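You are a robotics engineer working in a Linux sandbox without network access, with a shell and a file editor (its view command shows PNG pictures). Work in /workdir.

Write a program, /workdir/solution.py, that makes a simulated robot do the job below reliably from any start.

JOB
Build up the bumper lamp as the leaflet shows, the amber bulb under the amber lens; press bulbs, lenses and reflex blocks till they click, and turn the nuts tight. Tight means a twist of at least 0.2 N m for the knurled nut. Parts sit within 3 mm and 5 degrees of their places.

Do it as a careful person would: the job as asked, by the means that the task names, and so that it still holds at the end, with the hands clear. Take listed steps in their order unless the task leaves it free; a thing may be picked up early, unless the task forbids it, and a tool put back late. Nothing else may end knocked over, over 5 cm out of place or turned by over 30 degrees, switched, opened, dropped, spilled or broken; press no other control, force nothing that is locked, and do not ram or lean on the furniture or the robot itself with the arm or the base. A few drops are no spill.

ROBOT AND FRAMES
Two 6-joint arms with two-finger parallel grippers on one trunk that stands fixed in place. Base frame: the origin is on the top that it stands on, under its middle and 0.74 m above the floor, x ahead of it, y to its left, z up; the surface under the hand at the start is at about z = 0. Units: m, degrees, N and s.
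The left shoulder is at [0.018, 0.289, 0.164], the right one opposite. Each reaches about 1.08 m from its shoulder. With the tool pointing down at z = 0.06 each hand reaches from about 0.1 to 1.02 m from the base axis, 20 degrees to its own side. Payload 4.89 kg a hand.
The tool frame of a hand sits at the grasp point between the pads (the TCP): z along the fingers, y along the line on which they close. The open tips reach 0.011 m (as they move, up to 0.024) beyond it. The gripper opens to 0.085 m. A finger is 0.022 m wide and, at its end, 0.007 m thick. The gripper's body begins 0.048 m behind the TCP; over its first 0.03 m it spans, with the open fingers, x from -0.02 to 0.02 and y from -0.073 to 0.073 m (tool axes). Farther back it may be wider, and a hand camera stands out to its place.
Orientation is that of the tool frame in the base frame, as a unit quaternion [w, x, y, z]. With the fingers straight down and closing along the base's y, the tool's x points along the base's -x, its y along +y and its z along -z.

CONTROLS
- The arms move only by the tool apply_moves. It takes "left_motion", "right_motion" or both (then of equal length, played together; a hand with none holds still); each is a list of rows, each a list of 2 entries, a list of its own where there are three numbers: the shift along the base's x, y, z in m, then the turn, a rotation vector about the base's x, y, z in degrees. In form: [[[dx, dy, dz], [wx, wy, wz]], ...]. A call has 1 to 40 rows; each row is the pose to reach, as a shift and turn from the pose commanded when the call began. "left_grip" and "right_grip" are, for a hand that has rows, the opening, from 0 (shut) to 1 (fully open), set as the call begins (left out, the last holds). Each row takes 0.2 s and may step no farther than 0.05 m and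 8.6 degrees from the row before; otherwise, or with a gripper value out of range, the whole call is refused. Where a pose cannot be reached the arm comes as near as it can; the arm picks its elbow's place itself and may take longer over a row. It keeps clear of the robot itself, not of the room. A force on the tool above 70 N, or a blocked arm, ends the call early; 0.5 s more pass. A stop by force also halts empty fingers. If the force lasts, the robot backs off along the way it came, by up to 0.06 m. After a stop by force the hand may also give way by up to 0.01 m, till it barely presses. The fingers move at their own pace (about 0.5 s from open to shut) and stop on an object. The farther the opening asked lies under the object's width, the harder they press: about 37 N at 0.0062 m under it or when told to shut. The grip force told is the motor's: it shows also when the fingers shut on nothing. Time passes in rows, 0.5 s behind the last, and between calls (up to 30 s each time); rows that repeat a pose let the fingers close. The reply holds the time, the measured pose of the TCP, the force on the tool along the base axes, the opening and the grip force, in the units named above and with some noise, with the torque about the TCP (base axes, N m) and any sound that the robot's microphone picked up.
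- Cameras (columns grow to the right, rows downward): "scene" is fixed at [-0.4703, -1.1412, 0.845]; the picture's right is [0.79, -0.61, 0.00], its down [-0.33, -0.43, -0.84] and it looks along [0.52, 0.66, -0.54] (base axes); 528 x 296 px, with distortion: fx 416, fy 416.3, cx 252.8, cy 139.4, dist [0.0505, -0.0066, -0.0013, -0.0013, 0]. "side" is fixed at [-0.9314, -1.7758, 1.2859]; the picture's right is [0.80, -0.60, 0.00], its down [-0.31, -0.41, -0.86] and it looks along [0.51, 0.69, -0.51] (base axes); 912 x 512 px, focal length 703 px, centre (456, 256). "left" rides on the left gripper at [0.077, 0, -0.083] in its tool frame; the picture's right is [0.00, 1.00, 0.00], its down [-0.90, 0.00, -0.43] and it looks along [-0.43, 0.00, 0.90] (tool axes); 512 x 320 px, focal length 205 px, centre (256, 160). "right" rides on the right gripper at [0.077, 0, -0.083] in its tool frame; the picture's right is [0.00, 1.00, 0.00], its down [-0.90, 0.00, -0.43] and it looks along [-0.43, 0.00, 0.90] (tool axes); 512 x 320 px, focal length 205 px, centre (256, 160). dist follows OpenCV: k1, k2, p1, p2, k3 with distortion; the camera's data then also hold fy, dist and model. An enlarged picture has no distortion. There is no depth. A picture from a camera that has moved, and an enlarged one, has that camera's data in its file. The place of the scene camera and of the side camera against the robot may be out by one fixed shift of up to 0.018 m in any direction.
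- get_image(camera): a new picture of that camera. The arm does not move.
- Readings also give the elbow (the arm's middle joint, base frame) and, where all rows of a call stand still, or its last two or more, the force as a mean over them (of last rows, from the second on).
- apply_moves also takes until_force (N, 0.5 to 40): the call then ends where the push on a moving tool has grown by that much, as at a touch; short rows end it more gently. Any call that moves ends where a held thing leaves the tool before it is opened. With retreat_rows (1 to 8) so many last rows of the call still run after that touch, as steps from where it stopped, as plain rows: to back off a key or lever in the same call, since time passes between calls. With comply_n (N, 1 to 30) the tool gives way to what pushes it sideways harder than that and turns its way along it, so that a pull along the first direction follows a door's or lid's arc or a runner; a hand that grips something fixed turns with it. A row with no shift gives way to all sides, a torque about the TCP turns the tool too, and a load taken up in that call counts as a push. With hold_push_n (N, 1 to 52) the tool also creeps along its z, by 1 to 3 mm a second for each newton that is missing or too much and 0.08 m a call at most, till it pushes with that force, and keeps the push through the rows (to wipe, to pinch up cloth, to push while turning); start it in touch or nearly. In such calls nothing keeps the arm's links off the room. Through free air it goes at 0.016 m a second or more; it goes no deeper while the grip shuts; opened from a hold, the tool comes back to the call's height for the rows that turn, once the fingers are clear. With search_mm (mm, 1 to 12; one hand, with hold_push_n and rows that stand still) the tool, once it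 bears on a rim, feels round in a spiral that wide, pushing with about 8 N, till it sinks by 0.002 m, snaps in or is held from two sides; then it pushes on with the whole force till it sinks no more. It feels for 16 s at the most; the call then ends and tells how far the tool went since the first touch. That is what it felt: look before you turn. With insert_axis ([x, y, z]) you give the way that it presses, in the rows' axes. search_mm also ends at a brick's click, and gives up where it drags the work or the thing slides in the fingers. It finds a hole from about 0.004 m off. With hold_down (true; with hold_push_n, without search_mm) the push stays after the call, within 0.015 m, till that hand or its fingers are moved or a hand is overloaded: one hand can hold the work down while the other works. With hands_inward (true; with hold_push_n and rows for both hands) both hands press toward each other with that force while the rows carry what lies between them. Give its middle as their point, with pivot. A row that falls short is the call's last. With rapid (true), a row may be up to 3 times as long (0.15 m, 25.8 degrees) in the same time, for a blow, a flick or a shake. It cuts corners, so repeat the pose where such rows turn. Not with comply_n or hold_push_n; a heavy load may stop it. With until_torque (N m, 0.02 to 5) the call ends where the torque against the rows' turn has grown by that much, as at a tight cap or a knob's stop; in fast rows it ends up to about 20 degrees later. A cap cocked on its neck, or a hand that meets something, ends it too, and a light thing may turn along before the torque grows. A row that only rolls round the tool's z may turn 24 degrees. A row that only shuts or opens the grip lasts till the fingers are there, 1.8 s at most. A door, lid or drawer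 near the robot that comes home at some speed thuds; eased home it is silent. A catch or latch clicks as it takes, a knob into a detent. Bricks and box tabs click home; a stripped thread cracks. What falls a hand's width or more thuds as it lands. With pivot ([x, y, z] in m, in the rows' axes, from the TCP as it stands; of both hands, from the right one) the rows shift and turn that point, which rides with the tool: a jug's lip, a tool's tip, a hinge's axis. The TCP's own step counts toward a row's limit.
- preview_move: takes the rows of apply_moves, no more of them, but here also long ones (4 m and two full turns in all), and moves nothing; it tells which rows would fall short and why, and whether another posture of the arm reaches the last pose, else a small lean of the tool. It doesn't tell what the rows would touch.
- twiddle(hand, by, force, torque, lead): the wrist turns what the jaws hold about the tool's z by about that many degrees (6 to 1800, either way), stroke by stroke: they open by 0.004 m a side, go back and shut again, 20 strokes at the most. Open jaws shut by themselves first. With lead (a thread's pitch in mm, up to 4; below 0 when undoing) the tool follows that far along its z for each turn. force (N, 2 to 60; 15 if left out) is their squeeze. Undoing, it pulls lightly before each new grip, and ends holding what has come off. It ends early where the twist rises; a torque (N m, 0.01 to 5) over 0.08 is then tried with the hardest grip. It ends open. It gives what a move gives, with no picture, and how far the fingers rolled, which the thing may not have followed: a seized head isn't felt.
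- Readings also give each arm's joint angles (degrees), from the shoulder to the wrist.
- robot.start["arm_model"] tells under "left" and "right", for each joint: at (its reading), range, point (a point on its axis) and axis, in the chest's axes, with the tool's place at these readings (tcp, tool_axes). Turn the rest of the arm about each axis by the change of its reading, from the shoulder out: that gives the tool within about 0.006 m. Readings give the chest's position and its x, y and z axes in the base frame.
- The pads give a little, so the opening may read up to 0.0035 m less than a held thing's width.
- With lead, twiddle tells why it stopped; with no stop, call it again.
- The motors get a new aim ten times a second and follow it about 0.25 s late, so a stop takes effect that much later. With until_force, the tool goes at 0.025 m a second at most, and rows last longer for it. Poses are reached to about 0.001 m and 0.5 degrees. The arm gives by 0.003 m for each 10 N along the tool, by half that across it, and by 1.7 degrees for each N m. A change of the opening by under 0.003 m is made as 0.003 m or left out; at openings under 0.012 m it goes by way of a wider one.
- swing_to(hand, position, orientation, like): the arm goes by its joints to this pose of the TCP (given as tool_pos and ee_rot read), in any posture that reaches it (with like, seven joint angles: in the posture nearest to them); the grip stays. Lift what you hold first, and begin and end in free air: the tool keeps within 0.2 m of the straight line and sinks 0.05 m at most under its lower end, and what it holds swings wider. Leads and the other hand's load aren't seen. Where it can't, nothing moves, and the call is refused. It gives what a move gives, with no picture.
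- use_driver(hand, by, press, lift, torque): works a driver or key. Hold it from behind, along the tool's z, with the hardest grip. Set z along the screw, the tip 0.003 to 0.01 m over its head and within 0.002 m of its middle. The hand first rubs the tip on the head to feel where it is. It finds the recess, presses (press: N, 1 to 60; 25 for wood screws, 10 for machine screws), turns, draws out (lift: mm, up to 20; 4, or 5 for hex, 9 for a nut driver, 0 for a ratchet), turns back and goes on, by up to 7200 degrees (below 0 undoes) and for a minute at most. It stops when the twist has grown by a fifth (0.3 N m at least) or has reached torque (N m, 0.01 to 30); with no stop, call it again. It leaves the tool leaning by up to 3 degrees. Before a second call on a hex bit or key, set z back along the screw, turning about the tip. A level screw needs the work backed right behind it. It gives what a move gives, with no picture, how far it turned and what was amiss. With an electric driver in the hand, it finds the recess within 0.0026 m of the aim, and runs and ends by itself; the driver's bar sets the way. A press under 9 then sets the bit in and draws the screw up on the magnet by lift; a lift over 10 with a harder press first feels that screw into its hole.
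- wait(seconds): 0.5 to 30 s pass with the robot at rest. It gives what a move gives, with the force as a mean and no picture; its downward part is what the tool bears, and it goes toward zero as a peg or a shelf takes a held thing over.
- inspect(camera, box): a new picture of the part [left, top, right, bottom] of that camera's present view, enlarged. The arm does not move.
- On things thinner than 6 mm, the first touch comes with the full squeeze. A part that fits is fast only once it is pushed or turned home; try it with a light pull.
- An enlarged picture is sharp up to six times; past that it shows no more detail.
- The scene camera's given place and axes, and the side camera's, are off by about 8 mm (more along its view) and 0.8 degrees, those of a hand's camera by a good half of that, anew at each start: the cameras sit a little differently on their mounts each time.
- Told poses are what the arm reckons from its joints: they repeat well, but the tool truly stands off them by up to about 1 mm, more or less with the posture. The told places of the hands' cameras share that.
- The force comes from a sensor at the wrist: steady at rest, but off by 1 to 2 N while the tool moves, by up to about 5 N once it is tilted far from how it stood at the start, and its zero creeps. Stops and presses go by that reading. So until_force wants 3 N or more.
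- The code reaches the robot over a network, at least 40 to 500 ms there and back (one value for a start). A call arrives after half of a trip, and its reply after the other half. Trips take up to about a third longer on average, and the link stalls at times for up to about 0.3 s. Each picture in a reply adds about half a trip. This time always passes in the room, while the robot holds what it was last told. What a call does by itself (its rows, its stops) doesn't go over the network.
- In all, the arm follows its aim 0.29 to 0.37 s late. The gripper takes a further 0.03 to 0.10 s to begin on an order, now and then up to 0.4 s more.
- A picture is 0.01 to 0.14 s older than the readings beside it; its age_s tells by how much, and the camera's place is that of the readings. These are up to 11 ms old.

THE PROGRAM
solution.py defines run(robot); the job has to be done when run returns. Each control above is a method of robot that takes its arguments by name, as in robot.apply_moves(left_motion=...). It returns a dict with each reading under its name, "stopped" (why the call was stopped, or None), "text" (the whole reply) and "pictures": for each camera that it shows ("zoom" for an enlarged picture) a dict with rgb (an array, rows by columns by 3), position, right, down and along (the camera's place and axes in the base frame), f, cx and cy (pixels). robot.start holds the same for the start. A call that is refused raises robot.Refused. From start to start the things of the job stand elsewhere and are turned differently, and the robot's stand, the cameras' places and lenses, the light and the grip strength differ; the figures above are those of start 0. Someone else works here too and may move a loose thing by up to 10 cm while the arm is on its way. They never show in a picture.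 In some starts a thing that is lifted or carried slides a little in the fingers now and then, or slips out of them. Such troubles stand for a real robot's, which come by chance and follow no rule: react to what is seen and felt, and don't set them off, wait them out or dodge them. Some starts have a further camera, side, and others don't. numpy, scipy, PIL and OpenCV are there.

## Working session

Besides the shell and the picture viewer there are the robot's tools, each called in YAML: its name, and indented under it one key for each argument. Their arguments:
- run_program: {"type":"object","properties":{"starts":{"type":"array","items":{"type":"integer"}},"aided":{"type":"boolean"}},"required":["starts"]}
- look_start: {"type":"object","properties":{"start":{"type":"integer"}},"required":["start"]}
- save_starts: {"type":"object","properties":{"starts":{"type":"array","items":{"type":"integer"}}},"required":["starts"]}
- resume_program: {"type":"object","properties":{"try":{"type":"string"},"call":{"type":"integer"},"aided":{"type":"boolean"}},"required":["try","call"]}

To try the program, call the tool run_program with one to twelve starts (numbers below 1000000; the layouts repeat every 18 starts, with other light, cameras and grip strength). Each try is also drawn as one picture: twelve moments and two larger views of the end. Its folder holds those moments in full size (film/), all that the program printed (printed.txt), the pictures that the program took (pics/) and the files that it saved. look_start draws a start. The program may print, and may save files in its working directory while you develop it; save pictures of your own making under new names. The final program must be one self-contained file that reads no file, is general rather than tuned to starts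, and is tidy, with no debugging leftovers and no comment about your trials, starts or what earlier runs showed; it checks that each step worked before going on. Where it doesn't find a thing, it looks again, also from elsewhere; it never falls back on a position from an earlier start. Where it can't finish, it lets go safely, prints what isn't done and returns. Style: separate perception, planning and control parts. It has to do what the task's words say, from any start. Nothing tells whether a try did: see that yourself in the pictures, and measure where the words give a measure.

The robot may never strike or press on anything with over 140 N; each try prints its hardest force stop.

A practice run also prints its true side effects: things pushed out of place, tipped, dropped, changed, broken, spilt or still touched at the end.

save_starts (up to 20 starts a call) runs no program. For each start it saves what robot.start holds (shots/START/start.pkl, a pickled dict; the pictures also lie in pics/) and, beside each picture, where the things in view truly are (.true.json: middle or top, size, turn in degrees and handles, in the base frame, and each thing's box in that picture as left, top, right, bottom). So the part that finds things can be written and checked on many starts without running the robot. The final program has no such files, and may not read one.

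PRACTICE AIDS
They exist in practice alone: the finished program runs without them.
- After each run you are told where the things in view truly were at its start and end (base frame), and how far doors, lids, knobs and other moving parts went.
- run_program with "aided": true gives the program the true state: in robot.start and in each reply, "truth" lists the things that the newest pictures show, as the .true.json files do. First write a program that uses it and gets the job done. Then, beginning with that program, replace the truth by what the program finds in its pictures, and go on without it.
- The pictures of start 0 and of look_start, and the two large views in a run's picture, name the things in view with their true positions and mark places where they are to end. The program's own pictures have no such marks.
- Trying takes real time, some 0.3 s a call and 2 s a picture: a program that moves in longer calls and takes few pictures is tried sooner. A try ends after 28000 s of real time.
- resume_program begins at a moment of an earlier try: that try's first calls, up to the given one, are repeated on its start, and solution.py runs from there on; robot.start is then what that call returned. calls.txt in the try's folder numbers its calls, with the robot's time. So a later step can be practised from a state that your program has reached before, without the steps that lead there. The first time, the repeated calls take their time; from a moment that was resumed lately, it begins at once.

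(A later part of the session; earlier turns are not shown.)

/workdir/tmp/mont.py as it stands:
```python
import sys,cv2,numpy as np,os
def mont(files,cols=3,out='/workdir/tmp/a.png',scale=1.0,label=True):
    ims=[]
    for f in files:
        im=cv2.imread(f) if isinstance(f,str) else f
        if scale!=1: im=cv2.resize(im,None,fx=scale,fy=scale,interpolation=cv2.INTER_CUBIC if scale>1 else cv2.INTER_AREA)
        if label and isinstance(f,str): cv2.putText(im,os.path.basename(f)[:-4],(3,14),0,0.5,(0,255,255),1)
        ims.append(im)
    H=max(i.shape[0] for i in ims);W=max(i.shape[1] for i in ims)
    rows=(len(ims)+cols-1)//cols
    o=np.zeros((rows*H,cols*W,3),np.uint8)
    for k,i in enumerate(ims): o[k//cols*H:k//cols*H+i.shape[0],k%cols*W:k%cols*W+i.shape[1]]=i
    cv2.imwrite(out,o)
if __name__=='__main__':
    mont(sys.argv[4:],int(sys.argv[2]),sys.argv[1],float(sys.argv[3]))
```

```bash
cd /workdir; cat runs/006_start0/printed.txt
```

```text
 [0.4 0.8 0.2] [ 0.   -0.11  0.  ]
 [0.  0.3 0.3] [-0.23 -0.23  0.  ] cam [ 76.17  -0.53 -83.7 ] [-25.34   0.2   90.07] [26.8, -21.5, 0.0, 114.1, 92.6, 90.2, 26.8]
away [-0.06  0.02  0.32] [ 0.04  0.23 -0.  ]
back0 [0.4 0.3 0.3] [ 0.11 -0.11  0.  ]
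away [ 0.44 -0.02 -0.03] [-0.11 -0.01  0.11]
back0 [0.1 0.3 0. ] [0.   0.11 0.  ]
away [-0.49  0.29 -0.17] [-0.34  0.06 -0.15]
back0 [0.2 0.3 0.2] [0.11 0.11 0.23]
away [ 0.11 -0.19  0.13] [ 0.37  0.19 -0.12]
back0 [0.3 0.5 0.3] [-0.11  0.11  0.11]
away [-0.05  0.28  0.02] [0.01 0.23 0.11]
back4 [ 0.7  0.2 -0.6] [0.11 0.11 0.11]
away [ 0.23  0.06 -0.35] [0.11 0.12 0.07]
back4 [ 0.1  0.3 -0.4] [0.23 0.   0.11]
away [ 0.27  0.31 -0.18] [-0.06  0.34 -0.01]
back4 [ 0.   0.  -0.2] [-0.11  0.34  0.11]
away [0.16 0.26 0.12] [-0.11  0.23  0.09]
back4 [0.5 0.3 0.3] [ 0.    0.23 -0.11]
wait [0.6 0.3 0.3] [ 0.    0.23 -0.11]
x0 [0.6 0.3 0.3] [ 0.    0.23 -0.11]
x1 [0.3 0.3 0.3] [ 0.    0.23 -0.11]
x2 [0.  0.3 0.3] [ 0.    0.23 -0.11]
x3 [-0.3  0.3  0.3] [ 0.    0.23 -0.11]
x4 [ 0.  -0.3  0.2] [ 0.    0.23 -0.11]
x5 [0.6 0.3 0.3] [ 0.    0.23 -0.11]
x6 [0.3 0.3 0.3] [ 0.    0.23 -0.11]
x7 [0.  0.3 0.3] [ 0.    0.23 -0.11]
z0 [0.5 0.2 0.2] [ 0.    0.23 -0.11]
z1 [0.8 0.5 0.6] [ 0.    0.23 -0.11]
z2 [ 0.5  0.2 -0.1] [ 0.    0.23 -0.11]
z3 [0.6 0.4 0.2] [ 0.    0.23 -0.11]
z4 [0.8 0.5 0. ] [ 0.    0.23 -0.11]
z5 [0.9 0.4 0. ] [ 0.    0.23 -0.11]
up [ 0.1 -0.4  0.3] [ 0.    0.23 -0.11]
slow down [0.6 0.1 0. ] [ 0.    0.23 -0.11]
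up [ 0.3  0.  -0.1] [ 0.    0.11 -0.11]
slow down [ 0.4  0.3 -0.1] [ 0.    0.23 -0.11]
up [0.1 0.  0. ] [ 0.    0.11 -0.11]
slow down [ 0.6 -0.2  0.5] [ 0.    0.23 -0.11]
up [ 0.1 -0.2  0.1] [ 0.    0.11 -0.11]
slow down [ 0.5  0.1 -0.2] [ 0.    0.23 -0.11]
0 0 [ 0.2 -0.2  0.1] [ 0.    0.11 -0.11] cam [ 76.47   0.05 -83.55] [-25.41  -0.08  90.02] [33.5, -14.4, 0.0, 116.7, 102.2, 89.9, 33.6]
90 0 [ 0.4 -0.2 -0.3] [-0.16  0.    0.  ] cam [ 76.64  -0.3  -83.58] [-25.4    0.01  90.08] [33.6, -14.3, 0.0, 116.7, 102.2, 90.2, -56.3]
-90 0 [ 0.4 -0.2 -0.3] [ 0.24  0.08 -0.  ] cam [ 76.95   0.38 -83.37] [-25.51  -0.05  90.02] [33.3, -14.5, 0.0, 116.9, 102.4, 89.7, 123.4]
-140 0 [ 0.5 -0.2  0. ] [ 0.03  0.25 -0.12] cam [ 77.22  -0.04 -83.54] [-25.56   0.08  89.93] [33.4, -14.3, 0.0, 116.6, 102.1, 89.9, 173.5]
0 30 [0.2 0.5 0.1] [ 0.11  0.02 -0.03] cam [ 76.87  -0.1  -83.67] [-25.51  -0.04  89.92] [25.4, -1.1, 0.0, 103.3, 74.7, 77.5, 22.3]
0 -30 [ 0.4 -0.2  0.3] [ 0.11 -0.02  0.03] cam [ 76.48  -0.18 -83.11] [-25.51   0.    90.06] [46.3, -20.0, 0.0, 131.1, 132.9, 111.1, 42.3]
-90 -45 [-0.1  0.6  0.3] [-0.15 -0.22  0.09] cam [ 76.29   0.1  -83.36] [-25.48  -0.08  89.94] [49.9, 9.7, 0.0, 95.2, 67.5, 117.3, 149.3]
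[0.45, -0.4, 0.3] [0.1 0.  0. ] [ 0.11 -0.23  0.  ] cam [ 76.37   0.17 -83.71] [-25.41  -0.17  90.09] [-17.2, -17.1, 0.0, 111.2, 94.3, 89.9, -17.2]
[0.45, -0.7, 0.3] [-0.2 -0.2  0. ] [0.11 0.11 0.  ] cam [ 76.07   0.67 -83.85] [-25.47  -0.2   90.1 ] [-51.9, -3.7, 0.0, 100.4, 96.5, 90.0, -51.8]
[0.3, 0.1, 0.2] [-0.3  0.3 -0.3] [-0.11  0.11  0.  ] cam [ 76.17  -0.07 -83.65] [-25.47   0.04  90.09] [51.7, 12.3, 0.0, 98.2, 110.3, 90.0, 51.8]
```

```bash
cd /workdir; ls runs/004_start0/pics | grep png | tr '\n' ' '; cat > tmp/tri.py <<'EOF'
import json,numpy as np,cv2
np.set_printoptions(precision=1,suppress=True,linewidth=200)
import glob
def load(path):
    c=json.load(open(path[:-4]+'.json')); c['rgb']=cv2.imread(path)[:,:,::-1]; return c
def ray(c,u,v):
    d=np.array(c['right'])*(u-c['cx'])/c['f']+np.array(c['down'])*(v-c['cy'])/c['f']+np.array(c['along']); return np.array(c['position']),d/np.linalg.norm(d)
def tri(obs):
    A=np.zeros((3,3));b=np.zeros(3)
    for c,u,v in obs:
        o,d=ray(c,u,v);M=np.eye(3)-np.outer(d,d);A+=M;b+=M@o
    return np.linalg.solve(A,b)*1e3
def onz(c,u,v,z):
    o,d=ray(c,u,v); return (o+d*(z-o[2])/d[2])*1e3
EOF
python3 - <<'EOF'
import sys; sys.path.insert(0,'/workdir/tmp')
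from tri import *
fs=sorted(glob.glob('/workdir/runs/004_start0/pics/*zoom.png'))
top0,top1,obl,oblend,topend,obl00,obl01=[load(f) for f in fs[:7]]
def T(c,x,y):
    off={id(obl00):(0,0),id(obl01):(768,0),id(obl):(0,480),id(oblend):(768,480),id(top0):(0,960),id(top1):(768,960),id(topend):(0,1440)}[id(c)]
    return (c,(x-off[0])/1.5,(y-off[1])/1.5)
print('sock',tri([T(top1,1102,1105),T(obl01,1070,222)]),tri([T(top1,1187,1157),T(obl01,1207,289)]))
print('sock in',tri([T(top1,1115,1118),T(obl01,1088,241)]),tri([T(top1,1174,1144),T(obl01,1191,276)]))
print('sockL',tri([T(top1,860,1105),T(obl00,170,232)]),tri([T(top1,1427,1106),T(obl00,582,232)]))
print('strip',tri([T(top1,1057,997),T(obl00,306,110)]),tri([T(top1,1233,998),T(obl00,448,110)]),tri([T(top1,838,996),T(obl00,129,110)]))
print('tub',tri([T(top0,156,1124),T(obl00,33,183)]),tri([T(top0,602,1208),T(obl00,675,282)]))
print('rib',tri([T(top1,1026,1056),T(obl01,934,120)]),tri([T(top1,1026,1211),T(obl01,960,330)]))
print('stud top',tri([T(top0,71,1162),T(topend,143,1629)]),tri([T(top0,100,1165),T(topend,174,1636)]))
for z in (0.03,):
  print('outline',onz(*T(top0,70,1113),z),onz(*T(top0,686,1219),z))
print('plate',onz(*T(top0,58,1071),0.006),onz(*T(top0,699,1246),0.006))
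EOF
```

```text
000_left.png 000_right.png 000_scene.png 000_side.png 005_zoom.png 006_zoom.png 009_zoom.png 011_zoom.png 014_zoom.png 016_zoom.png 017_zoom.png 020_zoom.png 022_zoom.png 025_zoom.png 027_zoom.png 031_zoom.png 034_zoom.png 036_zoom.png 039_zoom.png 041_zoom.png 044_zoom.png sock [ 245.  -163.1   37.8] [ 258.8 -140.5   37.4]
sock in [ 248.5 -160.    38.1] [ 255.4 -143.6   38.4]
sockL [ 245.1 -228.2   37.5] [245.  -76.   37.7]
strip [ 209.1 -178.5    9. ] [ 209.2 -125.3    8.7] [ 209.  -244.4    9.3]
tub [ 228.6 -275.7   30.3] [274.3 -29.   31.5]
rib [ 230.6 -184.6   30.1] [ 273.4 -184.5   30.5]
stud top [ 251.7 -302.3   58.1] [ 251.6 -301.7   37.3]
outline [ 222.6 -323.    30. ] [280.6  17.4  30. ]
plate [ 192.3 -347.4    6. ] [297.9  42.    6. ]
```

```bash
cd /workdir; python3 - <<'EOF'
import sys; sys.path.insert(0,'/workdir/tmp')
from tri import *
from mont import mont
def proj(c,X):
    d=np.array(X,float)-c['position']; z=d@c['along']; return np.array([d@c['right']/z*c['f']+c['cx'],d@c['down']/z*c['f']+c['cy']])
ims=[]
for s in range(18):
    try: c=load(f'shots/{s}/pics/000_side.png')
    except: continue
    print(s,c['position'],end='; ')
    if s not in (0,1,5,7,14,11): continue
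    im=np.ascontiguousarray(c['rgb'][:,:,::-1]); 
    u=proj(c,[0,0,0.12]).astype(int)
    for x in np.arange(-0.2,0.11,0.05):
        for z in np.arange(0,0.41,0.05):
            p=proj(c,[x,0,z]); cv2.circle(im,(int(round(p[0])),int(round(p[1]))),1 if abs(x)>1e-6 else 2,(0,255,255) if abs(x)>1e-6 else (0,0,255),-1)
    im=cv2.copyMakeBorder(im,200,200,200,200,0)
    ims.append(im[u[1]+200-130:u[1]+200+90,u[0]+200-120:u[0]+200+120])
mont(ims,3,scale=2.2)
EOF
```

```text
0 [-0.9314, -1.7758, 1.2859]; 1 [0.0461, -0.1843, 1.085]; 2 [-0.2054, 0.4074, 1.4602]; 3 [0.0504, 1.0561, 0.7368]; 4 [-0.0625, 0.0822, 1.1687]; 5 [0.8415, -0.2326, 1.0951]; 6 [-0.167, 0.3625, 1.4689]; 7 [-0.5212, -0.8275, 1.5621]; 8 [-0.1916, -0.3669, 1.2233]; 9 [-0.4438, -1.8321, 0.862]; 10 [-0.1618, -0.3915, 1.5694]; 11 [0.1127, 0.7462, 0.5603]; 12 [0.0693, -0.1672, 1.0449]; 13 [-0.2422, -0.819, 0.7921]; 14 [0.0428, -0.8582, 0.6951]; 15 [-0.4778, 0.4821, 1.0941]; 16 [-0.4197, 0.7301, 0.7612]; 17 [-0.6634, -1.0964, 1.34]; 
```

View /workdir/tmp/a.png

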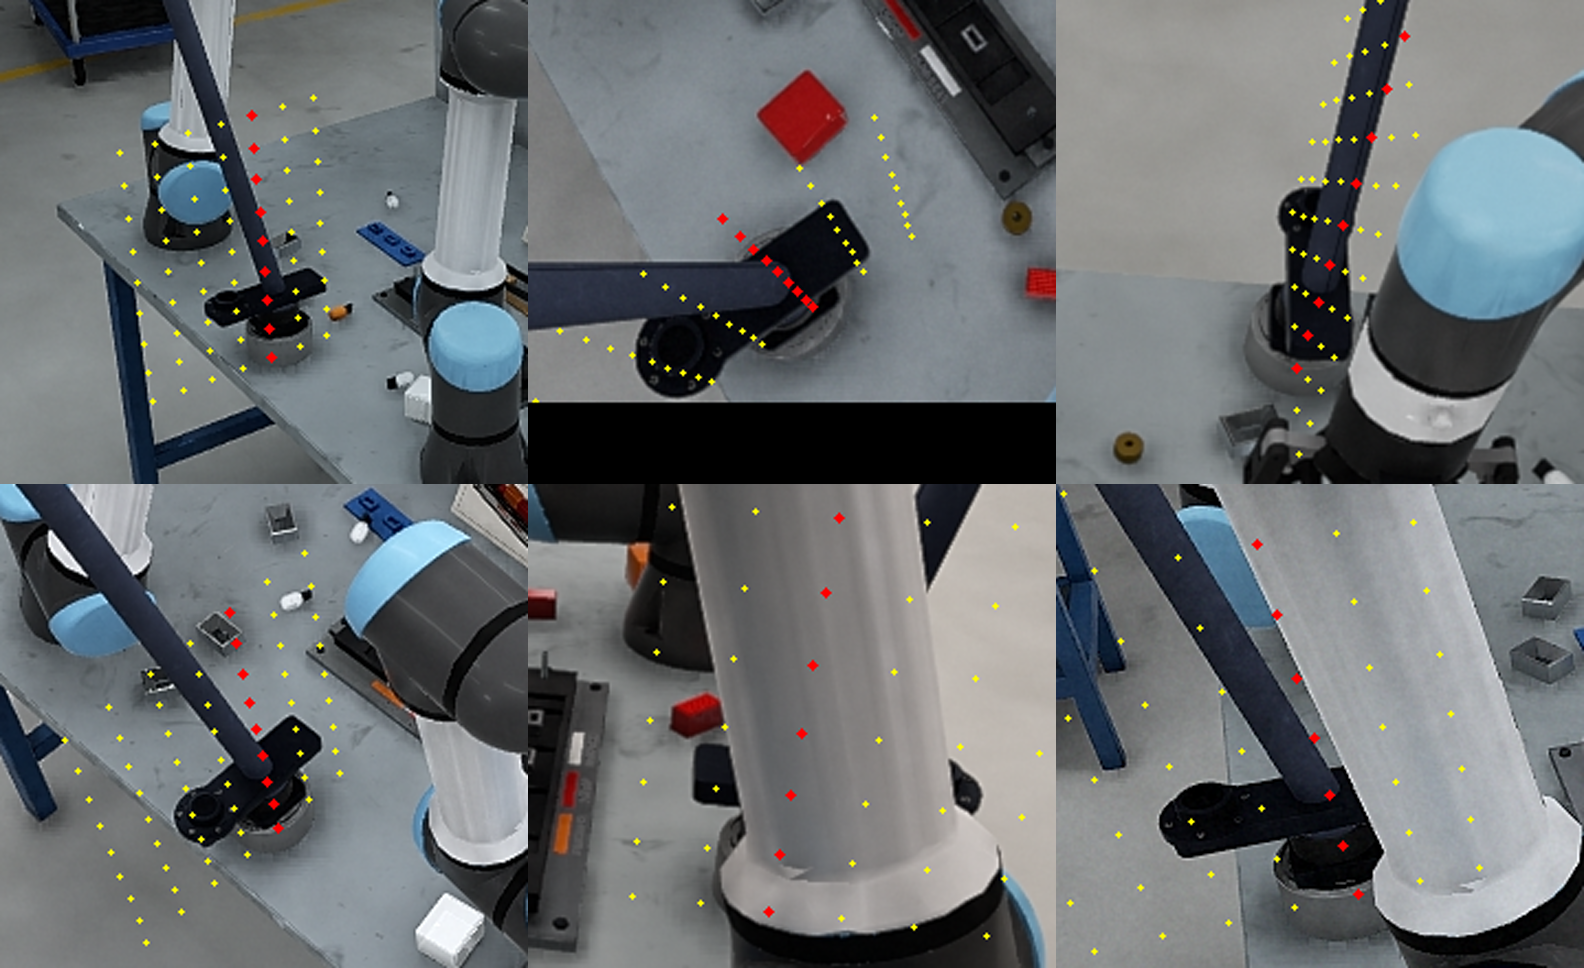

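```bash
mkdir -p /workdir/src /workdir/exp; cd /workdir; cat > src/00_head.py <<'EOF'
"""Builds up the rear bumper lamp: reflectors, bulbs, lenses, reflex blocks, bezel and nuts.

The file has five parts: geometry, part models, perception, planning and control; the job
itself comes last. Lengths are in metres, angles in degrees, poses are 4 x 4 matrices.
"""
import itertools
from dataclasses import dataclass, field

import cv2
import numpy as np
from scipy import ndimage
from scipy.optimize import least_squares
from scipy.spatial import ConvexHull
from scipy.spatial.transform import Rotation

MM = 0.001
HANDS = ("left", "right")
X, Y, Z = np.eye(3)


class Trouble(Exception):
    """A step did not work out; the text says what was seen or felt."""


# ======================================================================================
# Geometry
# ======================================================================================

def pose(rot=None, at=(0, 0, 0)):
    out = np.eye(4)
    if rot is not None:
        out[:3, :3] = rot
    out[:3, 3] = at
    return out


def shift(*vector):
    return pose(at=np.ravel(vector))


def turn(axis, degrees):
    return pose(Rotation.from_rotvec(np.asarray(axis, float) * degrees, degrees=True).as_matrix())


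def inverse(p):
    return pose(p[:3, :3].T, -p[:3, :3].T @ p[:3, 3])


def carry(p, points):
    """Points given in the frame p, expressed in its parent frame."""
    return np.asarray(points) @ p[:3, :3].T + p[:3, 3]


def unit(v):
    return v / np.maximum(np.linalg.norm(v, axis=-1, keepdims=True), 1e-12)


def rotvec(rot):
    return Rotation.from_matrix(rot).as_rotvec(degrees=True)


def from_step(step):
    """The pose of a step: three shifts, then a rotation vector."""
    return pose(Rotation.from_rotvec(step[3:], degrees=True).as_matrix(), step[:3])


def to_step(p):
    return np.r_[p[:3, 3], rotvec(p[:3, :3])]


def nudge(p, step):
    """The pose p shifted along, and turned on the spot about, its parent's axes."""
    return pose(from_step(step)[:3, :3] @ p[:3, :3], p[:3, 3] + step[:3])


def step_between(a, b):
    """The step by which nudge takes a to b."""
    return np.r_[b[:3, 3] - a[:3, 3], rotvec(b[:3, :3] @ a[:3, :3].T)]


def gap_between(a, b):
    """How far apart two poses are: (metres, degrees)."""
    step = step_between(a, b)
    return np.linalg.norm(step[:3]), np.linalg.norm(step[3:])


def line_of_poses(a, b, stride, swing):
    """Evenly spaced poses from a (left out) to b."""
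    far, angle = gap_between(a, b)
    count = max(1, int(np.ceil(max(far / stride, angle / swing))))
    step = step_between(a, b)
    return [nudge(a, step * k / count) for k in range(1, count + 1)]


def angle_between(u, v):
    return np.degrees(np.arccos(np.clip(unit(u) @ unit(v), -1, 1)))


def corners(half, centre=(0, 0, 0)):
    return np.array(list(itertools.product((-1, 1), repeat=3))) * np.asarray(half) + centre


def ring(radius, z, count=32):
    a = np.arange(count) * 2 * np.pi / count
    return np.c_[radius * np.cos(a), radius * np.sin(a), np.full(count, z)]


DOWN = pose(np.diag([-1.0, 1.0, -1.0]))


def tool_at(at, yaw=0.0, lean=0.0):
    """A tool pose: fingers down, the wrist leaning away from the camera's side by lean."""
    return shift(at) @ turn(Z, yaw) @ turn(Y, lean) @ DOWN
EOF
cat > src/40_kin.py <<'EOF'


# ======================================================================================
# Planning: the arms and what is in their way
# ======================================================================================

FULL_OPENING = 0.085
PAD_HALF_WIDTH = 0.011
PAD_LENGTH = 0.0375


def fingertip(opening):
    """How far the fingertips stand beyond the TCP; the fingers swing on links as they close."""
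    return np.sqrt(0.0575 ** 2 - (opening / 2 - 0.0055) ** 2) - 0.033


def hand_balls(opening):
    """Balls (x, y, z, radius) in the tool frame that make up the gripper and its camera."""
    tip, half = fingertip(opening), opening / 2
    balls = []
    for side in (-1, 1):
        for x, back in itertools.product((-0.0075, 0, 0.0075), np.linspace(0.0035, 0.036, 6)):
            balls.append([x, side * (half + 0.0037), tip - back, 0.0037])
        knuckle = np.array([half + 0.008, tip - 0.044])
        corner = np.array([half + 0.026, tip - 0.050])
        driver = np.array([0.063, -0.068 - 0.24 * opening])
        for a, b, x in ((knuckle, np.array([0.013, -0.077]), 0.012), (corner, driver, 0.007)):
            for t, s in itertools.product(np.linspace(0, 1, 4), (-1, 1)):
                y, z = a + t * (b - a)
                balls.append([s * x, side * y, z, 0.0085])
    balls += [[0, y, z, 0.021] for y in (-0.02, 0, 0.02) for z in (-0.069, -0.09)]
    balls += [[0, 0, z, 0.04] for z in (-0.12, -0.145)]
    balls += [[0.084, 0, -0.1, 0.021], [0.06, 0, -0.113, 0.012]]
    balls += [[-0.044, y, z, 0.017] for y in (-0.008, 0.008) for z in (-0.096, -0.112)]
    return np.array(balls)


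class Chain:
    """Kinematics of one arm. The right arm is the mirror image of the left one."""

    SHOULDER_SIDE, ELBOW_SIDE, WRIST_SIDE = 0.138, 0.007, 0.134
    UPPER, FORE, WRIST, TOOL = 0.425, 0.392, 0.1, 0.242

    def __init__(self, model, chest):
        self.base = np.add(model["point"][0], chest)
        self.mirror = np.array([1.0, np.sign(self.base[1]), 1.0])
        self.low, self.high = np.delete(np.array(model["range"]), 2, axis=0).T

    def _frames(self, joints):
        q = np.radians(np.atleast_2d(joints)).T[:, :, None]
        ahead = np.cos(q[0]) * X - np.sin(q[0]) * Y
        side = np.sin(q[0]) * X + np.cos(q[0]) * Y
        elbow = self.UPPER * (ahead * np.sin(q[1]) + Z * np.cos(q[1]))
        wrist = elbow + self.FORE * (ahead * np.sin(q[1] + q[2]) + Z * np.cos(q[1] + q[2]))
        pitch = q[1] + q[2] - q[3]
        link = ahead * np.cos(pitch) - Z * np.sin(pitch)
        z = -(Z * np.cos(pitch) + ahead * np.sin(pitch)) * np.sin(q[4]) - side * np.cos(q[4])
        x = -link * np.cos(q[5]) + np.cross(z, link) * np.sin(q[5])
        centre = wrist - self.WRIST_SIDE * side + self.WRIST * link
        return side, elbow, wrist, link, centre, x, z

    def tool(self, joints):
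        """Tool poses for rows of six joint angles."""
        *_, centre, x, z = self._frames(joints)
        out = np.tile(np.eye(4), (len(x), 1, 1))
        out[:, :3, 0], out[:, :3, 2] = x * self.mirror, z * self.mirror
        out[:, :3, 1] = np.cross(out[:, :3, 2], out[:, :3, 0])
        out[:, :3, 3] = (centre + self.TOOL * z) * self.mirror + self.base
        return out

    def joints(self, tools, spare=4.0):
        """Joint angles (elbow up, wrist not flipped) for tool poses; NaN where there are none."""
        tools = np.reshape(tools, (-1, 4, 4))
        x, z = tools[:, :3, 0] * self.mirror, tools[:, :3, 2] * self.mirror
        centre = (tools[:, :3, 3] - self.base) * self.mirror - self.TOOL * z

        def dot(a, b):
            return np.sum(a * b, axis=1)

        with np.errstate(invalid="ignore"):
            out = np.sqrt(centre[:, 0] ** 2 + centre[:, 1] ** 2 - self.WRIST_SIDE ** 2)
            q1 = -np.arctan2(centre[:, 1], centre[:, 0]) - np.arctan2(self.WRIST_SIDE, out)
            ahead = np.cos(q1)[:, None] * X - np.sin(q1)[:, None] * Y
            side = np.sin(q1)[:, None] * X + np.cos(q1)[:, None] * Y
            q5 = np.arccos(-dot(z, side))
            pitch = np.arctan2(-dot(z, ahead), -z[:, 2])
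            link = ahead * np.cos(pitch)[:, None] - Z * np.sin(pitch)[:, None]
            q6 = np.arctan2(dot(x, np.cross(z, link)), -dot(x, link))
            u, v = out - self.WRIST * np.cos(pitch), centre[:, 2] + self.WRIST * np.sin(pitch)
            q3 = np.arccos((u * u + v * v - self.UPPER ** 2 - self.FORE ** 2) / (2 * self.UPPER * self.FORE))
            q2 = np.arctan2(u, v) - np.arctan2(self.FORE * np.sin(q3), self.UPPER + self.FORE * np.cos(q3))
            q = np.degrees(np.c_[q1, q2, q3, q2 + q3 - pitch, q5, q6])
            fine = np.all((q > self.low + spare) & (q < self.high - spare), axis=1)
            fine &= (q[:, 2] > 18) & (q[:, 4] > 20) & (q[:, 4] < 160) & (out > 0.05)
        q[~fine] = np.nan
        return q

    def rods(self, joints):
        """The arm's links as rods with round ends: (starts, ends, radii), from the foot out."""
        side, elbow, wrist, link, centre, _, z = self._frames(joints)
        hub, bend = np.zeros_like(side), wrist - self.WRIST_SIDE * side
        rods = [(hub - 0.15 * Z, hub - 0.14 * Z, 0.078),
                (hub - 0.12 * Z, hub + 0.025 * Z, 0.064),
                (hub, hub - 0.16 * side, 0.064),
                (hub - self.SHOULDER_SIDE * side, elbow - self.SHOULDER_SIDE * side, 0.056),
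                (elbow - 0.02 * side, elbow - 0.16 * side, 0.062),
                (elbow - self.ELBOW_SIDE * side, wrist - self.ELBOW_SIDE * side, 0.044),
                (wrist + 0.015 * side, bend, 0.044),
                (bend - 0.02 * link, centre, 0.044),
                (centre - 0.02 * z, centre + 0.08 * z, 0.044)]
        starts, ends, radii = zip(*rods)
        return (np.stack(starts, 1) * self.mirror + self.base,
                np.stack(ends, 1) * self.mirror + self.base, np.array(radii))


def rod_distance(points, starts, ends, radii):
    """Distances (..., point, rod) from points (..., point, 3) to rods (..., rod, 3)."""
    along = (ends - starts)[..., None, :, :]
    offset = points[..., :, None, :] - starts[..., None, :, :]
    t = np.clip(np.sum(offset * along, -1) / np.sum(along * along, -1), 0, 1)
    return np.linalg.norm(offset - t[..., None] * along, axis=-1) - radii


def box_distance(points, box):
    """Signed distances from points to a box given as (pose, half sizes)."""
    beyond = np.abs((points - box[0][:3, 3]) @ box[0][:3, :3]) - box[1]
    return np.linalg.norm(np.maximum(beyond, 0), axis=-1) + np.minimum(beyond.max(axis=-1), 0)
EOF
cat > build.py <<'EOF'
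import sys,glob
# usage: build.py [extra files...]   (extra files are appended; they may redefine run)
src=sorted(glob.glob('/workdir/src/*.py'))
txt=''.join(open(f).read() for f in src)
open('/workdir/lib.py','w').write(txt)
if len(sys.argv)>1 and sys.argv[1]=='lib': sys.exit()
for f in sys.argv[1:]: txt+='\n\n'+open(f).read()
open('/workdir/solution.py','w').write(txt)
compile(txt,'solution.py','exec')
EOF
python3 build.py lib; python3 - <<'EOF'
import sys,pickle; sys.path.insert(0,'/workdir')
from lib import *
np.set_printoptions(precision=2,suppress=True,linewidth=200)
for s in (0,5,9):
    d=pickle.load(open(f'/workdir/shots/{s}/start.pkl','rb'))
    for h in HANDS:
        c=Chain(d['arm_model'][h],d['chest position']); q=np.delete(d['arm_model'][h]['at'],2)
        T=c.tool(q)[0]; print(h,(T[:3,3]-d[h+'_tool_pos'])*1e3,T[:3,:3].round(2).ravel(),c.joints(T)-q)
import glob
for f in sorted(glob.glob('/workdir/runs/005_start0/*.pkl')):
    p,r=pickle.load(open(f,'rb'))
    for h in HANDS:
        c=Chain(d['arm_model'][h],d['chest position']); q=np.delete(r[h+'_joint angles'],2)
        e=r[h+'_ee_rot'];T=pose(Rotation.from_quat(e[1:]+e[:1]).as_matrix(),r[h+'_tool_pos'])
        print(h,step_between(c.tool(q)[0],T)*[1e3,1e3,1e3,1,1,1],c.joints(T,0)-q)
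EOF
```

```text
left [-0.08 -0.12  0.13] [-1. -0.  0. -0.  1. -0. -0. -0. -1.] [[-0.  0.  0.  0.  0. -0.]]
right [0.27 0.04 0.07] [-1. -0.  0. -0.  1. -0. -0. -0. -1.] [[-0. -0.  0.  0.  0.  0.]]
left [ 0.05  0.11 -0.1 ] [-1.  0. -0.  0.  1.  0.  0.  0. -1.] [[ 0. -0.  0.  0.  0. -0.]]
right [0.09 0.2  0.36] [-1. -0.  0. -0.  1. -0. -0. -0. -1.] [[ 0. -0.  0.  0.  0.  0.]]
left [ 0.26  0.11 -0.15] [-1.  0. -0.  0.  1.  0.  0.  0. -1.] [[-0. -0.  0.  0.  0. -0.]]
right [ 0.33  0.09 -0.13] [-1.  0.  0.  0.  1.  0. -0.  0. -1.] [[ 0. -0.  0. -0.  0.  0.]]
left [-0.02 -0.04  0.03  0.04 -0.02  0.01] [[ 0.03  0.01 -0.01  0.    0.05  0.04]]
right [ 0.25 -0.37  0.24 -0.02 -0.05  0.01] [[-0.04  0.03 -0.07 -0.05  0.03 -0.07]]
left [-0.02 -0.04  0.03  0.04 -0.02  0.01] [[ 0.03  0.01 -0.01  0.    0.05  0.04]]
right [ 0.25 -0.37  0.24 -0.02 -0.05  0.01] [[-0.04  0.03 -0.07 -0.05  0.03 -0.07]]
left [-0.09  0.55 -0.2  -0.07 -0.04  0.12] [[-0.08 -0.1   0.14  0.11 -0.05  0.04]]
right [ 0.22 -0.62 -0.06  0.02  0.06 -0.1 ] [[-0.11 -0.    0.01 -0.06  0.   -0.01]]
left [ 0.07 -0.59 -0.05 -0.07 -0.02 -0.05] [[nan nan nan nan nan nan]]
right [ 0.22 -0.52 -0.06  0.02  0.06 -0.1 ] [[-0.09 -0.01  0.01 -0.04 -0.01  0.01]]
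left [-0.07 -0.91  0.05 -0.07 -0.02 -0.05] [[nan nan nan nan nan nan]]
right [ 0.22 -0.62 -0.06  0.02  0.06 -0.1 ] [[-0.11 -0.    0.01 -0.06  0.   -0.01]]
left [-0.57 -0.17 -0.3   0.06  0.02 -0.02] [[nan nan nan nan nan nan]]
right [-0.05 -0.03 -0.08 -0.06 -0.01 -0.04] [[ 0.   -0.04  0.01  0.03  0.01  0.07]]
left [-0.18  0.23 -0.3  -0.03  0.06  0.08] [[nan nan nan nan nan nan]]
right [-0.1   0.33  0.2  -0.03 -0.05  0.12] [[ 0.09  0.04 -0.08 -0.01  0.06 -0.01]]
```

```bash
cd /workdir; cat > src/45_space.py <<'EOF'


MAST_RODS = (np.array([[0, 0, 0.0], [0, 0, 0.1], [-0.075, 0, 0.085]]),
             np.array([[0, 0, 0.03], [-0.2, 0, 1.0], [0.055, 0, 0.085]]), np.array([0.055, 0.026, 0.036]))
WALL_X, WALL_TOP = 0.69, 0.6
FREE_GAP = 0.012


def hand_rods(tool):
    """A generous outline of a gripper, for the other arm to avoid."""
    starts = carry(tool, [[0, 0, -0.14], [0, -0.05, -0.05], [0, -0.035, 0], [-0.04, 0, -0.1]])
    ends = carry(tool, [[0, 0, -0.07], [0, 0.05, -0.05], [0, 0.035, 0], [0.085, 0, -0.1]])
    return starts, ends, np.array([0.042, 0.035, 0.028, 0.028])


class Space:
    """Where one arm may go while the other stands still."""

    def __init__(self, chain, other_chain, other_joints, boxes):
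        self.chain, self.boxes = chain, list(boxes)
        starts, ends, radii = other_chain.rods(other_joints)
        hand = hand_rods(other_chain.tool(other_joints)[0])
        self.rods = (np.r_[starts[0], hand[0], MAST_RODS[0]], np.r_[ends[0], hand[1], MAST_RODS[1]],
                     np.r_[radii + 0.02, hand[2] + 0.03, MAST_RODS[2] + 0.008])

    def gaps(self, joints, balls):
        """For rows of joint angles: the least room to things, and the least room to the robot."""
        joints = np.atleast_2d(joints)
        tools = self.chain.tool(joints)
        hand = np.einsum("nij,bj->nbi", tools[:, :3, :3], balls[:, :3]) + tools[:, None, :3, 3]
        starts, ends, radii = self.chain.rods(joints)
        counts = (0, 0, 3, 8, 3, 8, 4, 3, 3)
        link = np.repeat(np.arange(len(counts)), counts)
        t = np.concatenate([np.linspace(0, 1, n) for n in counts])[:, None]
        points = np.concatenate([hand, starts[:, link] * (1 - t) + ends[:, link] * t], axis=1)
        size = np.r_[balls[:, 3], radii[link]]
        padded = size + np.r_[np.zeros(len(balls)), np.full(len(link), 0.012)]

        things = np.minimum(points[..., 2], np.maximum(WALL_X - points[..., 0], points[..., 2] - WALL_TOP))
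        things = (things - padded).min(axis=1)
        lowest = points[..., 2] - padded
        for box in self.boxes:
            reach = np.abs(box[0][:3, :3]) @ box[1]
            near = lowest < box[0][2, 3] + reach[2] + 0.04
            near &= np.abs(points[..., 1] - box[0][1, 3]) < reach[1] + padded + 0.04
            rows, cols = np.nonzero(near)
            np.minimum.at(things, rows, box_distance(points[rows, cols], box) - padded[cols])

        robot = (rod_distance(points, *self.rods).min(axis=2) - size).min(axis=1)
        far_end = np.r_[np.ones(len(balls), bool), link >= 7]
        own = rod_distance(points[:, far_end], starts[:, :4], ends[:, :4], radii[:4]).min(axis=2)
        fore = rod_distance(hand, starts[:, 5:6], ends[:, 5:6], radii[5:6])[..., 0] - balls[:, 3]
        own = np.minimum((own - size[far_end]).min(axis=1), fore.min(axis=1))
        return things, np.minimum(robot, own - 0.006)

    def room(self, tools, balls):
        """Like gaps, for tool poses; far below zero where the arm cannot reach them."""
        joints = self.chain.joints(tools)
        fine = ~np.isnan(joints[:, 0])
        things, robot = np.full((2, len(joints)), -1.0)
        if fine.any():
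            things[fine], robot[fine] = self.gaps(joints[fine], balls)
        return things, robot

    def route(self, start, goal, balls):
        """Joint angles to pass on a free way from start to goal, or None."""
        things, robot = self.gaps([start, goal], balls)
        need = np.minimum(FREE_GAP, things - 0.002), np.minimum(0.01, robot - 0.003)

        def free(a, b):
            way = np.linspace(a, b, int(np.max(np.abs(b - a) / [1.2, 1.2, 1.5, 3, 3, 5])) + 2)
            tcp = self.chain.tool(np.r_[[start, goal], way])[:, :3, 3]
            away = np.linalg.norm(tcp[2:, None] - tcp[:2], axis=2)
            for gap, least, full in zip(self.gaps(way, balls), need, (FREE_GAP, 0.01)):
                if np.any(gap < np.minimum(full, (least + 0.1 * away).min(axis=1))):
                    return False
            return True

        def raised(joints, height):
            tool = shift(0, 0, height) @ self.chain.tool(joints)[0]
            return self.chain.joints(tool)[0]

        if free(start, goal):
            return [start, goal]
        for up, down in sorted(itertools.product((0, 0.04, 0.09, 0.16), repeat=2), key=sum)[1:]:
            way = [start, raised(start, up), raised(goal, down), goal]
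            if not np.isnan(way).any() and all(free(a, b) for a, b in zip(way, way[1:])):
                return way
        return self._searched_route(start, goal, balls, free)

    def _searched_route(self, start, goal, balls, free):
        """Grows a tree of free moves from each end until the two meet."""
        chance = np.random.default_rng(0)
        trees = [[[start]], [[goal]]]
        low = np.maximum(self.chain.low + 5, [np.minimum(start, goal)[0] - 25, -35, 50, 30, 45, -170])
        high = np.minimum(self.chain.high - 5, [np.maximum(start, goal)[0] + 25, 45, 145, 150, 135, 170])

        def nearest(tree, joints):
            return min(tree, key=lambda way: np.sum(np.abs(way[-1] - joints) * [3, 3, 3, 1, 1, 0.3]))

        for k in range(500):
            way = nearest(trees[k % 2], sample := chance.uniform(low, high))
            joints = way[-1] + (sample - way[-1]) * chance.uniform(0.15, 1)
            if self.chain.tool(joints)[0, 2, 2] > -0.4 or not free(way[-1], joints):
                continue
            trees[k % 2].append(way + [joints])
            rest = nearest(trees[1 - k % 2], joints)
            if free(joints, rest[-1]):
                way = way + [joints] + rest[::-1]
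                return shortened(way if k % 2 == 0 else way[::-1], free)
        return None


def shortened(way, free):
    out, here = [way[0]], 0
    while here < len(way) - 1:
        here = next(k for k in range(len(way) - 1, here, -1) if k == here + 1 or free(way[here], way[k]))
        out.append(way[here])
    return out
EOF
cat > src/60_control.py <<'EOF'


# ======================================================================================
# Control
# ======================================================================================

ROW_STRIDE, ROW_SWING, ROWS_PER_CALL = 0.045, 8.0, 40


class Arm:
    """One arm with its gripper and camera."""

    def __init__(self, robot, hand, readings):
        self.robot, self.hand, self.readings = robot, hand, readings
        self.chain = Chain(robot.start["arm_model"][hand], robot.start["chest position"])
        self.aim = self.tool
        self.grip = self.opening
        self.camera_fix = np.eye(4)

    @property
    def tool(self):
        w, x, y, z = self.readings[self.hand + "_ee_rot"]
        return pose(Rotation.from_quat([x, y, z, w]).as_matrix(), self.readings[self.hand + "_tool_pos"])

    @property
    def joints(self):
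        return np.delete(np.array(self.readings[self.hand + "_joint angles"], float), 2)

    @property
    def opening(self):
        return self.readings[self.hand + "_opening"]

    @property
    def force(self):
        return np.array(self.readings[self.hand + "_force"])

    def note(self, reply):
        self.readings.update(reply)
        return reply

    def rows(self, poses):
        steps = np.array([step_between(self.aim, p) for p in poses])
        for k in range(1, len(steps)):
            angle = np.linalg.norm(steps[k, 3:])
            if angle > 90 and steps[k, 3:] @ steps[k - 1, 3:] < 0:
                steps[k, 3:] *= 1 - 360 / angle
        return [[step[:3].tolist(), step[3:].tolist()] for step in steps]

    def play(self, poses, grip=None, **options):
        """Runs one call through the poses. The aim is what the next call's rows start from."""
        if grip is not None:
            self.grip = grip
            options[self.hand + "_grip"] = float(np.clip(grip / FULL_OPENING, 0, 1))
        reply = self.note(self.robot.apply_moves(**{self.hand + "_motion": self.rows(poses)}, **options))
        if reply["stopped"] or "hold_push_n" in options or "comply_n" in options:
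            self.aim = self.tool
        else:
            self.aim = poses[-1]
        return reply

    def follow(self, poses, grip=None):
        """Moves through free air."""
        while poses:
            count = 1
            while count < min(len(poses), ROWS_PER_CALL) and gap_between(self.aim, poses[count])[1] < 160:
                count += 1
            reply = self.play(poses[:count], grip)
            poses, grip = poses[count:], None
            if reply["stopped"]:
                raise Trouble(f"the {self.hand} arm was stopped: {reply['stopped']}")
            lag = step_between(self.aim, self.tool)
            if np.linalg.norm(lag[:3]) > 0.006 or np.linalg.norm(lag[3:]) > 3:
                self.aim = self.tool
                raise Trouble(f"the {self.hand} arm fell short by {np.linalg.norm(lag[:3]):.3f} m")
            self.aim = nudge(self.aim, 0.3 * lag)

    def go(self, target, grip=None, stride=ROW_STRIDE):
        self.follow(line_of_poses(self.aim, target, stride, ROW_SWING), grip)

    def along(self, way):
        """Tool poses, one a row, that take the arm through the listed joint angles."""
        fine = np.concatenate([np.linspace(a, b, int(np.max(np.abs(b - a)) / 0.5) + 2)[1:]
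                               for a, b in zip(way, way[1:])])
        tools, ends = self.chain.tool(fine), {tuple(joints) for joints in way}
        poses, last, last_joints = [], self.aim, way[0]
        for k, tool in enumerate(tools[:-1]):
            far, angle = gap_between(last, tools[k + 1])
            if (far > ROW_STRIDE or angle > ROW_SWING or tuple(fine[k]) in ends
                    or np.max(np.abs(fine[k + 1] - last_joints)) > 10):
                poses.append(tool)
                last, last_joints = tool, fine[k]
        return poses + [tools[-1]]

    def in_reach(self, poses):
        picked = np.unique(np.linspace(0, len(poses) - 1, ROWS_PER_CALL).round().astype(int))
        rows = self.rows(poses)
        reply = self.robot.preview_move(**{self.hand + "_motion": [rows[k] for k in picked]})
        return "fall short" not in reply["text"]
EOF
cat > exp/selfcol.py <<'EOF'
def run(robot):
    import pickle,re
    rd=dict(robot.start); A={h:Arm(robot,h,rd) for h in HANDS}
    L,R=A['left'],A['right']
    L.go(tool_at([0.4,0.6,0.35])); R.go(tool_at([0.42,-0.35,0.35]))
    rng=np.random.default_rng(1); out=[]
    sp=Space(R.chain,L.chain,L.joints,[]); balls=hand_balls(0.085)
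    n=0
    while len(out)<220:
        kind=rng.choice(['own','own','other','mast'])
        c={'own':[0.06,-0.42],'other':[0.06,0.42],'mast':[0,0]}[kind]
        a=np.radians(rng.uniform(*{'own':(-110,110),'other':(-110,20),'mast':(-100,60)}[kind]))
        d=np.array([np.cos(a),np.sin(a),0]); z=rng.uniform(0.03,0.15)
        yaw=rng.uniform(-180,180); lean=rng.choice([0,0,rng.uniform(-45,45)])
        poses=[tool_at(np.r_[c,z]+d*r,yaw,lean) for r in np.linspace(0.34,0.06,36)]
        q=R.chain.joints(poses)
        if np.isnan(q[0,0]) or sp.gaps(q[0],balls)[1][0]<0.02: continue
        way=np.linspace(R.joints,q[0],5)[1:-1]
        if sp.gaps(np.linspace(R.joints,q[0],20),balls)[1].min()<0.02: continue
        ps=list(R.chain.tool(way))+poses
        try: t=robot.preview_move(right_motion=R.rows(ps))['text']
        except robot.Refused as e: print(e); continue
        out.append((kind,np.array(ps),t,L.joints))
    pickle.dump(out,open('selfcol.pkl','wb'))
EOF
python3 build.py exp/selfcol.py
```

```text
(no output)
```

run_program:
  starts: [0]

```text
start 0: the program ran to its end; ended at 82 s after 222 calls; force stops 0; side effects: none; picture: runs/007_start0/film.png
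truly, at the start (base frame, m): chrome reflector middle [0.157, 0.263, 0.01], turned -166.0 degrees; chrome reflector middle [0.413, 0.12, 0.01], turned 53.0 degrees; lamp bezel middle [0.401, -0.132, 0.015], turned 93.0 degrees; amber bulb middle [0.123, 0.023, 0.01], turned -84.0 degrees; clear bulb middle [0.092, -0.191, 0.01], turned 85.0 degrees; clear bulb middle [0.397, 0.294, 0.01], turned -18.0 degrees; amber lamp lens middle [0.261, -0.672, 0.022], turned 151.0 degrees; red lamp lens middle [0.451, -0.424, 0.022], turned 88.0 degrees; white lamp lens middle [0.089, -0.272, 0.022], turned -62.0 degrees; red reflex block middle [0.493, -0.612, 0.013], turned 158.0 degrees; red reflex block middle [0.062, -0.575, 0.013], turned -34.0 degrees; knurled nut middle [0.29, -0.399, 0.008], turned 87.0 degrees; knurled nut middle [0.262, -0.556, 0.008], turned 104.0 degrees; parts box middle [0.645, -0.67, 0.05], turned -86.0 degrees; leaflet middle [0.607, -0.153, 0.133], turned -87.0 degrees; spray can middle [0.665, 0.41, 0.1], turned -96.0 degrees
truly, at the end (base frame, m): chrome reflector middle [0.157, 0.263, 0.01], turned -166.0 degrees; chrome reflector middle [0.413, 0.12, 0.01], turned 53.0 degrees; lamp bezel middle [0.401, -0.132, 0.015], turned 93.0 degrees; amber bulb middle [0.123, 0.023, 0.01], turned -84.0 degrees; clear bulb middle [0.092, -0.191, 0.01], turned 85.0 degrees; clear bulb middle [0.397, 0.294, 0.01], turned -18.0 degrees; amber lamp lens middle [0.261, -0.672, 0.022], turned 151.0 degrees; red lamp lens middle [0.451, -0.424, 0.022], turned 88.0 degrees; white lamp lens middle [0.089, -0.272, 0.022], turned -62.0 degrees; red reflex block middle [0.493, -0.612, 0.013], turned 158.0 degrees; red reflex block middle [0.062, -0.575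, 0.013], turned -34.0 degrees; knurled nut middle [0.29, -0.399, 0.008], turned 87.0 degrees; knurled nut middle [0.262, -0.556, 0.008], turned 104.0 degrees; leaflet middle [0.607, -0.153, 0.133], turned -87.0 degrees; bezel rest middle [0.37, -0.15, 0.006], turned -90.0 degrees; spray can middle [0.665, 0.41, 0.1], turned -96.0 degrees
```

```bash
cd /workdir; cat > tmp/sc.py <<'EOF'
import sys,pickle,re; sys.path.insert(0,'/workdir')
from lib import *
import collections
np.set_printoptions(precision=0,suppress=True,linewidth=200)
d=pickle.load(open(f'/workdir/shots/0/start.pkl','rb'))
R,L=[Chain(d['arm_model'][h],d['chest position']) for h in('right','left')]
out=pickle.load(open('/workdir/runs/007_start0/selfcol.pkl','rb'))
res=collections.defaultdict(list)
for kind,ps,t,lj in out:
    sp=Space(R,L,lj,[])
    m=re.search(r'\(row (\d+): ([^;]*);',t)
    k=int(m.group(1))-1 if m else len(ps)-1
    why=m.group(2) if m else 'ok'
    q=R.joints(ps[k-1],0)
    g=sp.gaps(q,hand_balls(0.085))[1][0] if not np.isnan(q[0,0]) else np.nan
    res[kind,why].append(g*1e3)
for k,v in sorted(res.items()): print(k,np.sort(v))
EOF
python3 tmp/sc.py
```

```text
(np.str_('mast'), 'joint 6 at its end (1 is at the shoulder)') [nan nan nan nan]
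(np.str_('mast'), 'ok') [-43. -31. -15. -12. -11.  -8.  -8.  -7.  -3.  -3.  -3.  12.]
(np.str_('mast'), "the arm would meet the robot's body") [-46. -45. -45. -44. -41. -39. -38. -37. -24. -22. -22. -22. -21. -21. -21. -21. -21. -21. -20. -20. -19. -19. -19. -19. -18. -18. -17. -16. -16. -16. -15. -15.  16.]
(np.str_('other'), 'the arm would meet the other arm') [-28. -27. -26. -26. -24. -24. -24. -23. -23. -23. -22. -19. -19. -19. -18. -18. -18. -17. -16. -16. -15. -15. -14. -14. -14. -13. -12. -12. -12. -10.  -9.  -8.  -8.  -7.  -6.  -2.   1.   4.]
(np.str_('own'), 'joint 6 at its end (1 is at the shoulder)') [98. nan nan nan nan nan nan nan nan]
(np.str_('own'), "the arm would meet the robot's body") [-27. -17. -15.  -4.  -4.  -1.  -1.  -1.  -0.   3.   3.   4.   4.   4.   5.   6.   6.   7.   7.   7.   8.   9.   9.   9.  10.  10.  10.  11.  11.  11.  11.  11.  11.  11.  11.  12.  12.  12.  12.
  12.  13.  13.  13.  13.  13.  13.  14.  14.  14.  15.  15.  15.  15.  15.  16.  16.  16.  16.  16.  16.  16.  17.  17.  17.  17.  17.  17.  17.  17.  17.  17.  17.  17.  18.  18.  18.  18.  18.
  18.  18.  19.  19.  19.  20.  20.  20.  20.  20.  20.  20.  21.  21.  21.  21.  21.  21.  21.  22.  22.  22.  22.  22.  22.  22.  22.  22.  22.  22.  23.  23.  23.  23.  23.  23.  23.  23.  23.
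  24.  24.  24.  24.  25.  25.  26.]
```

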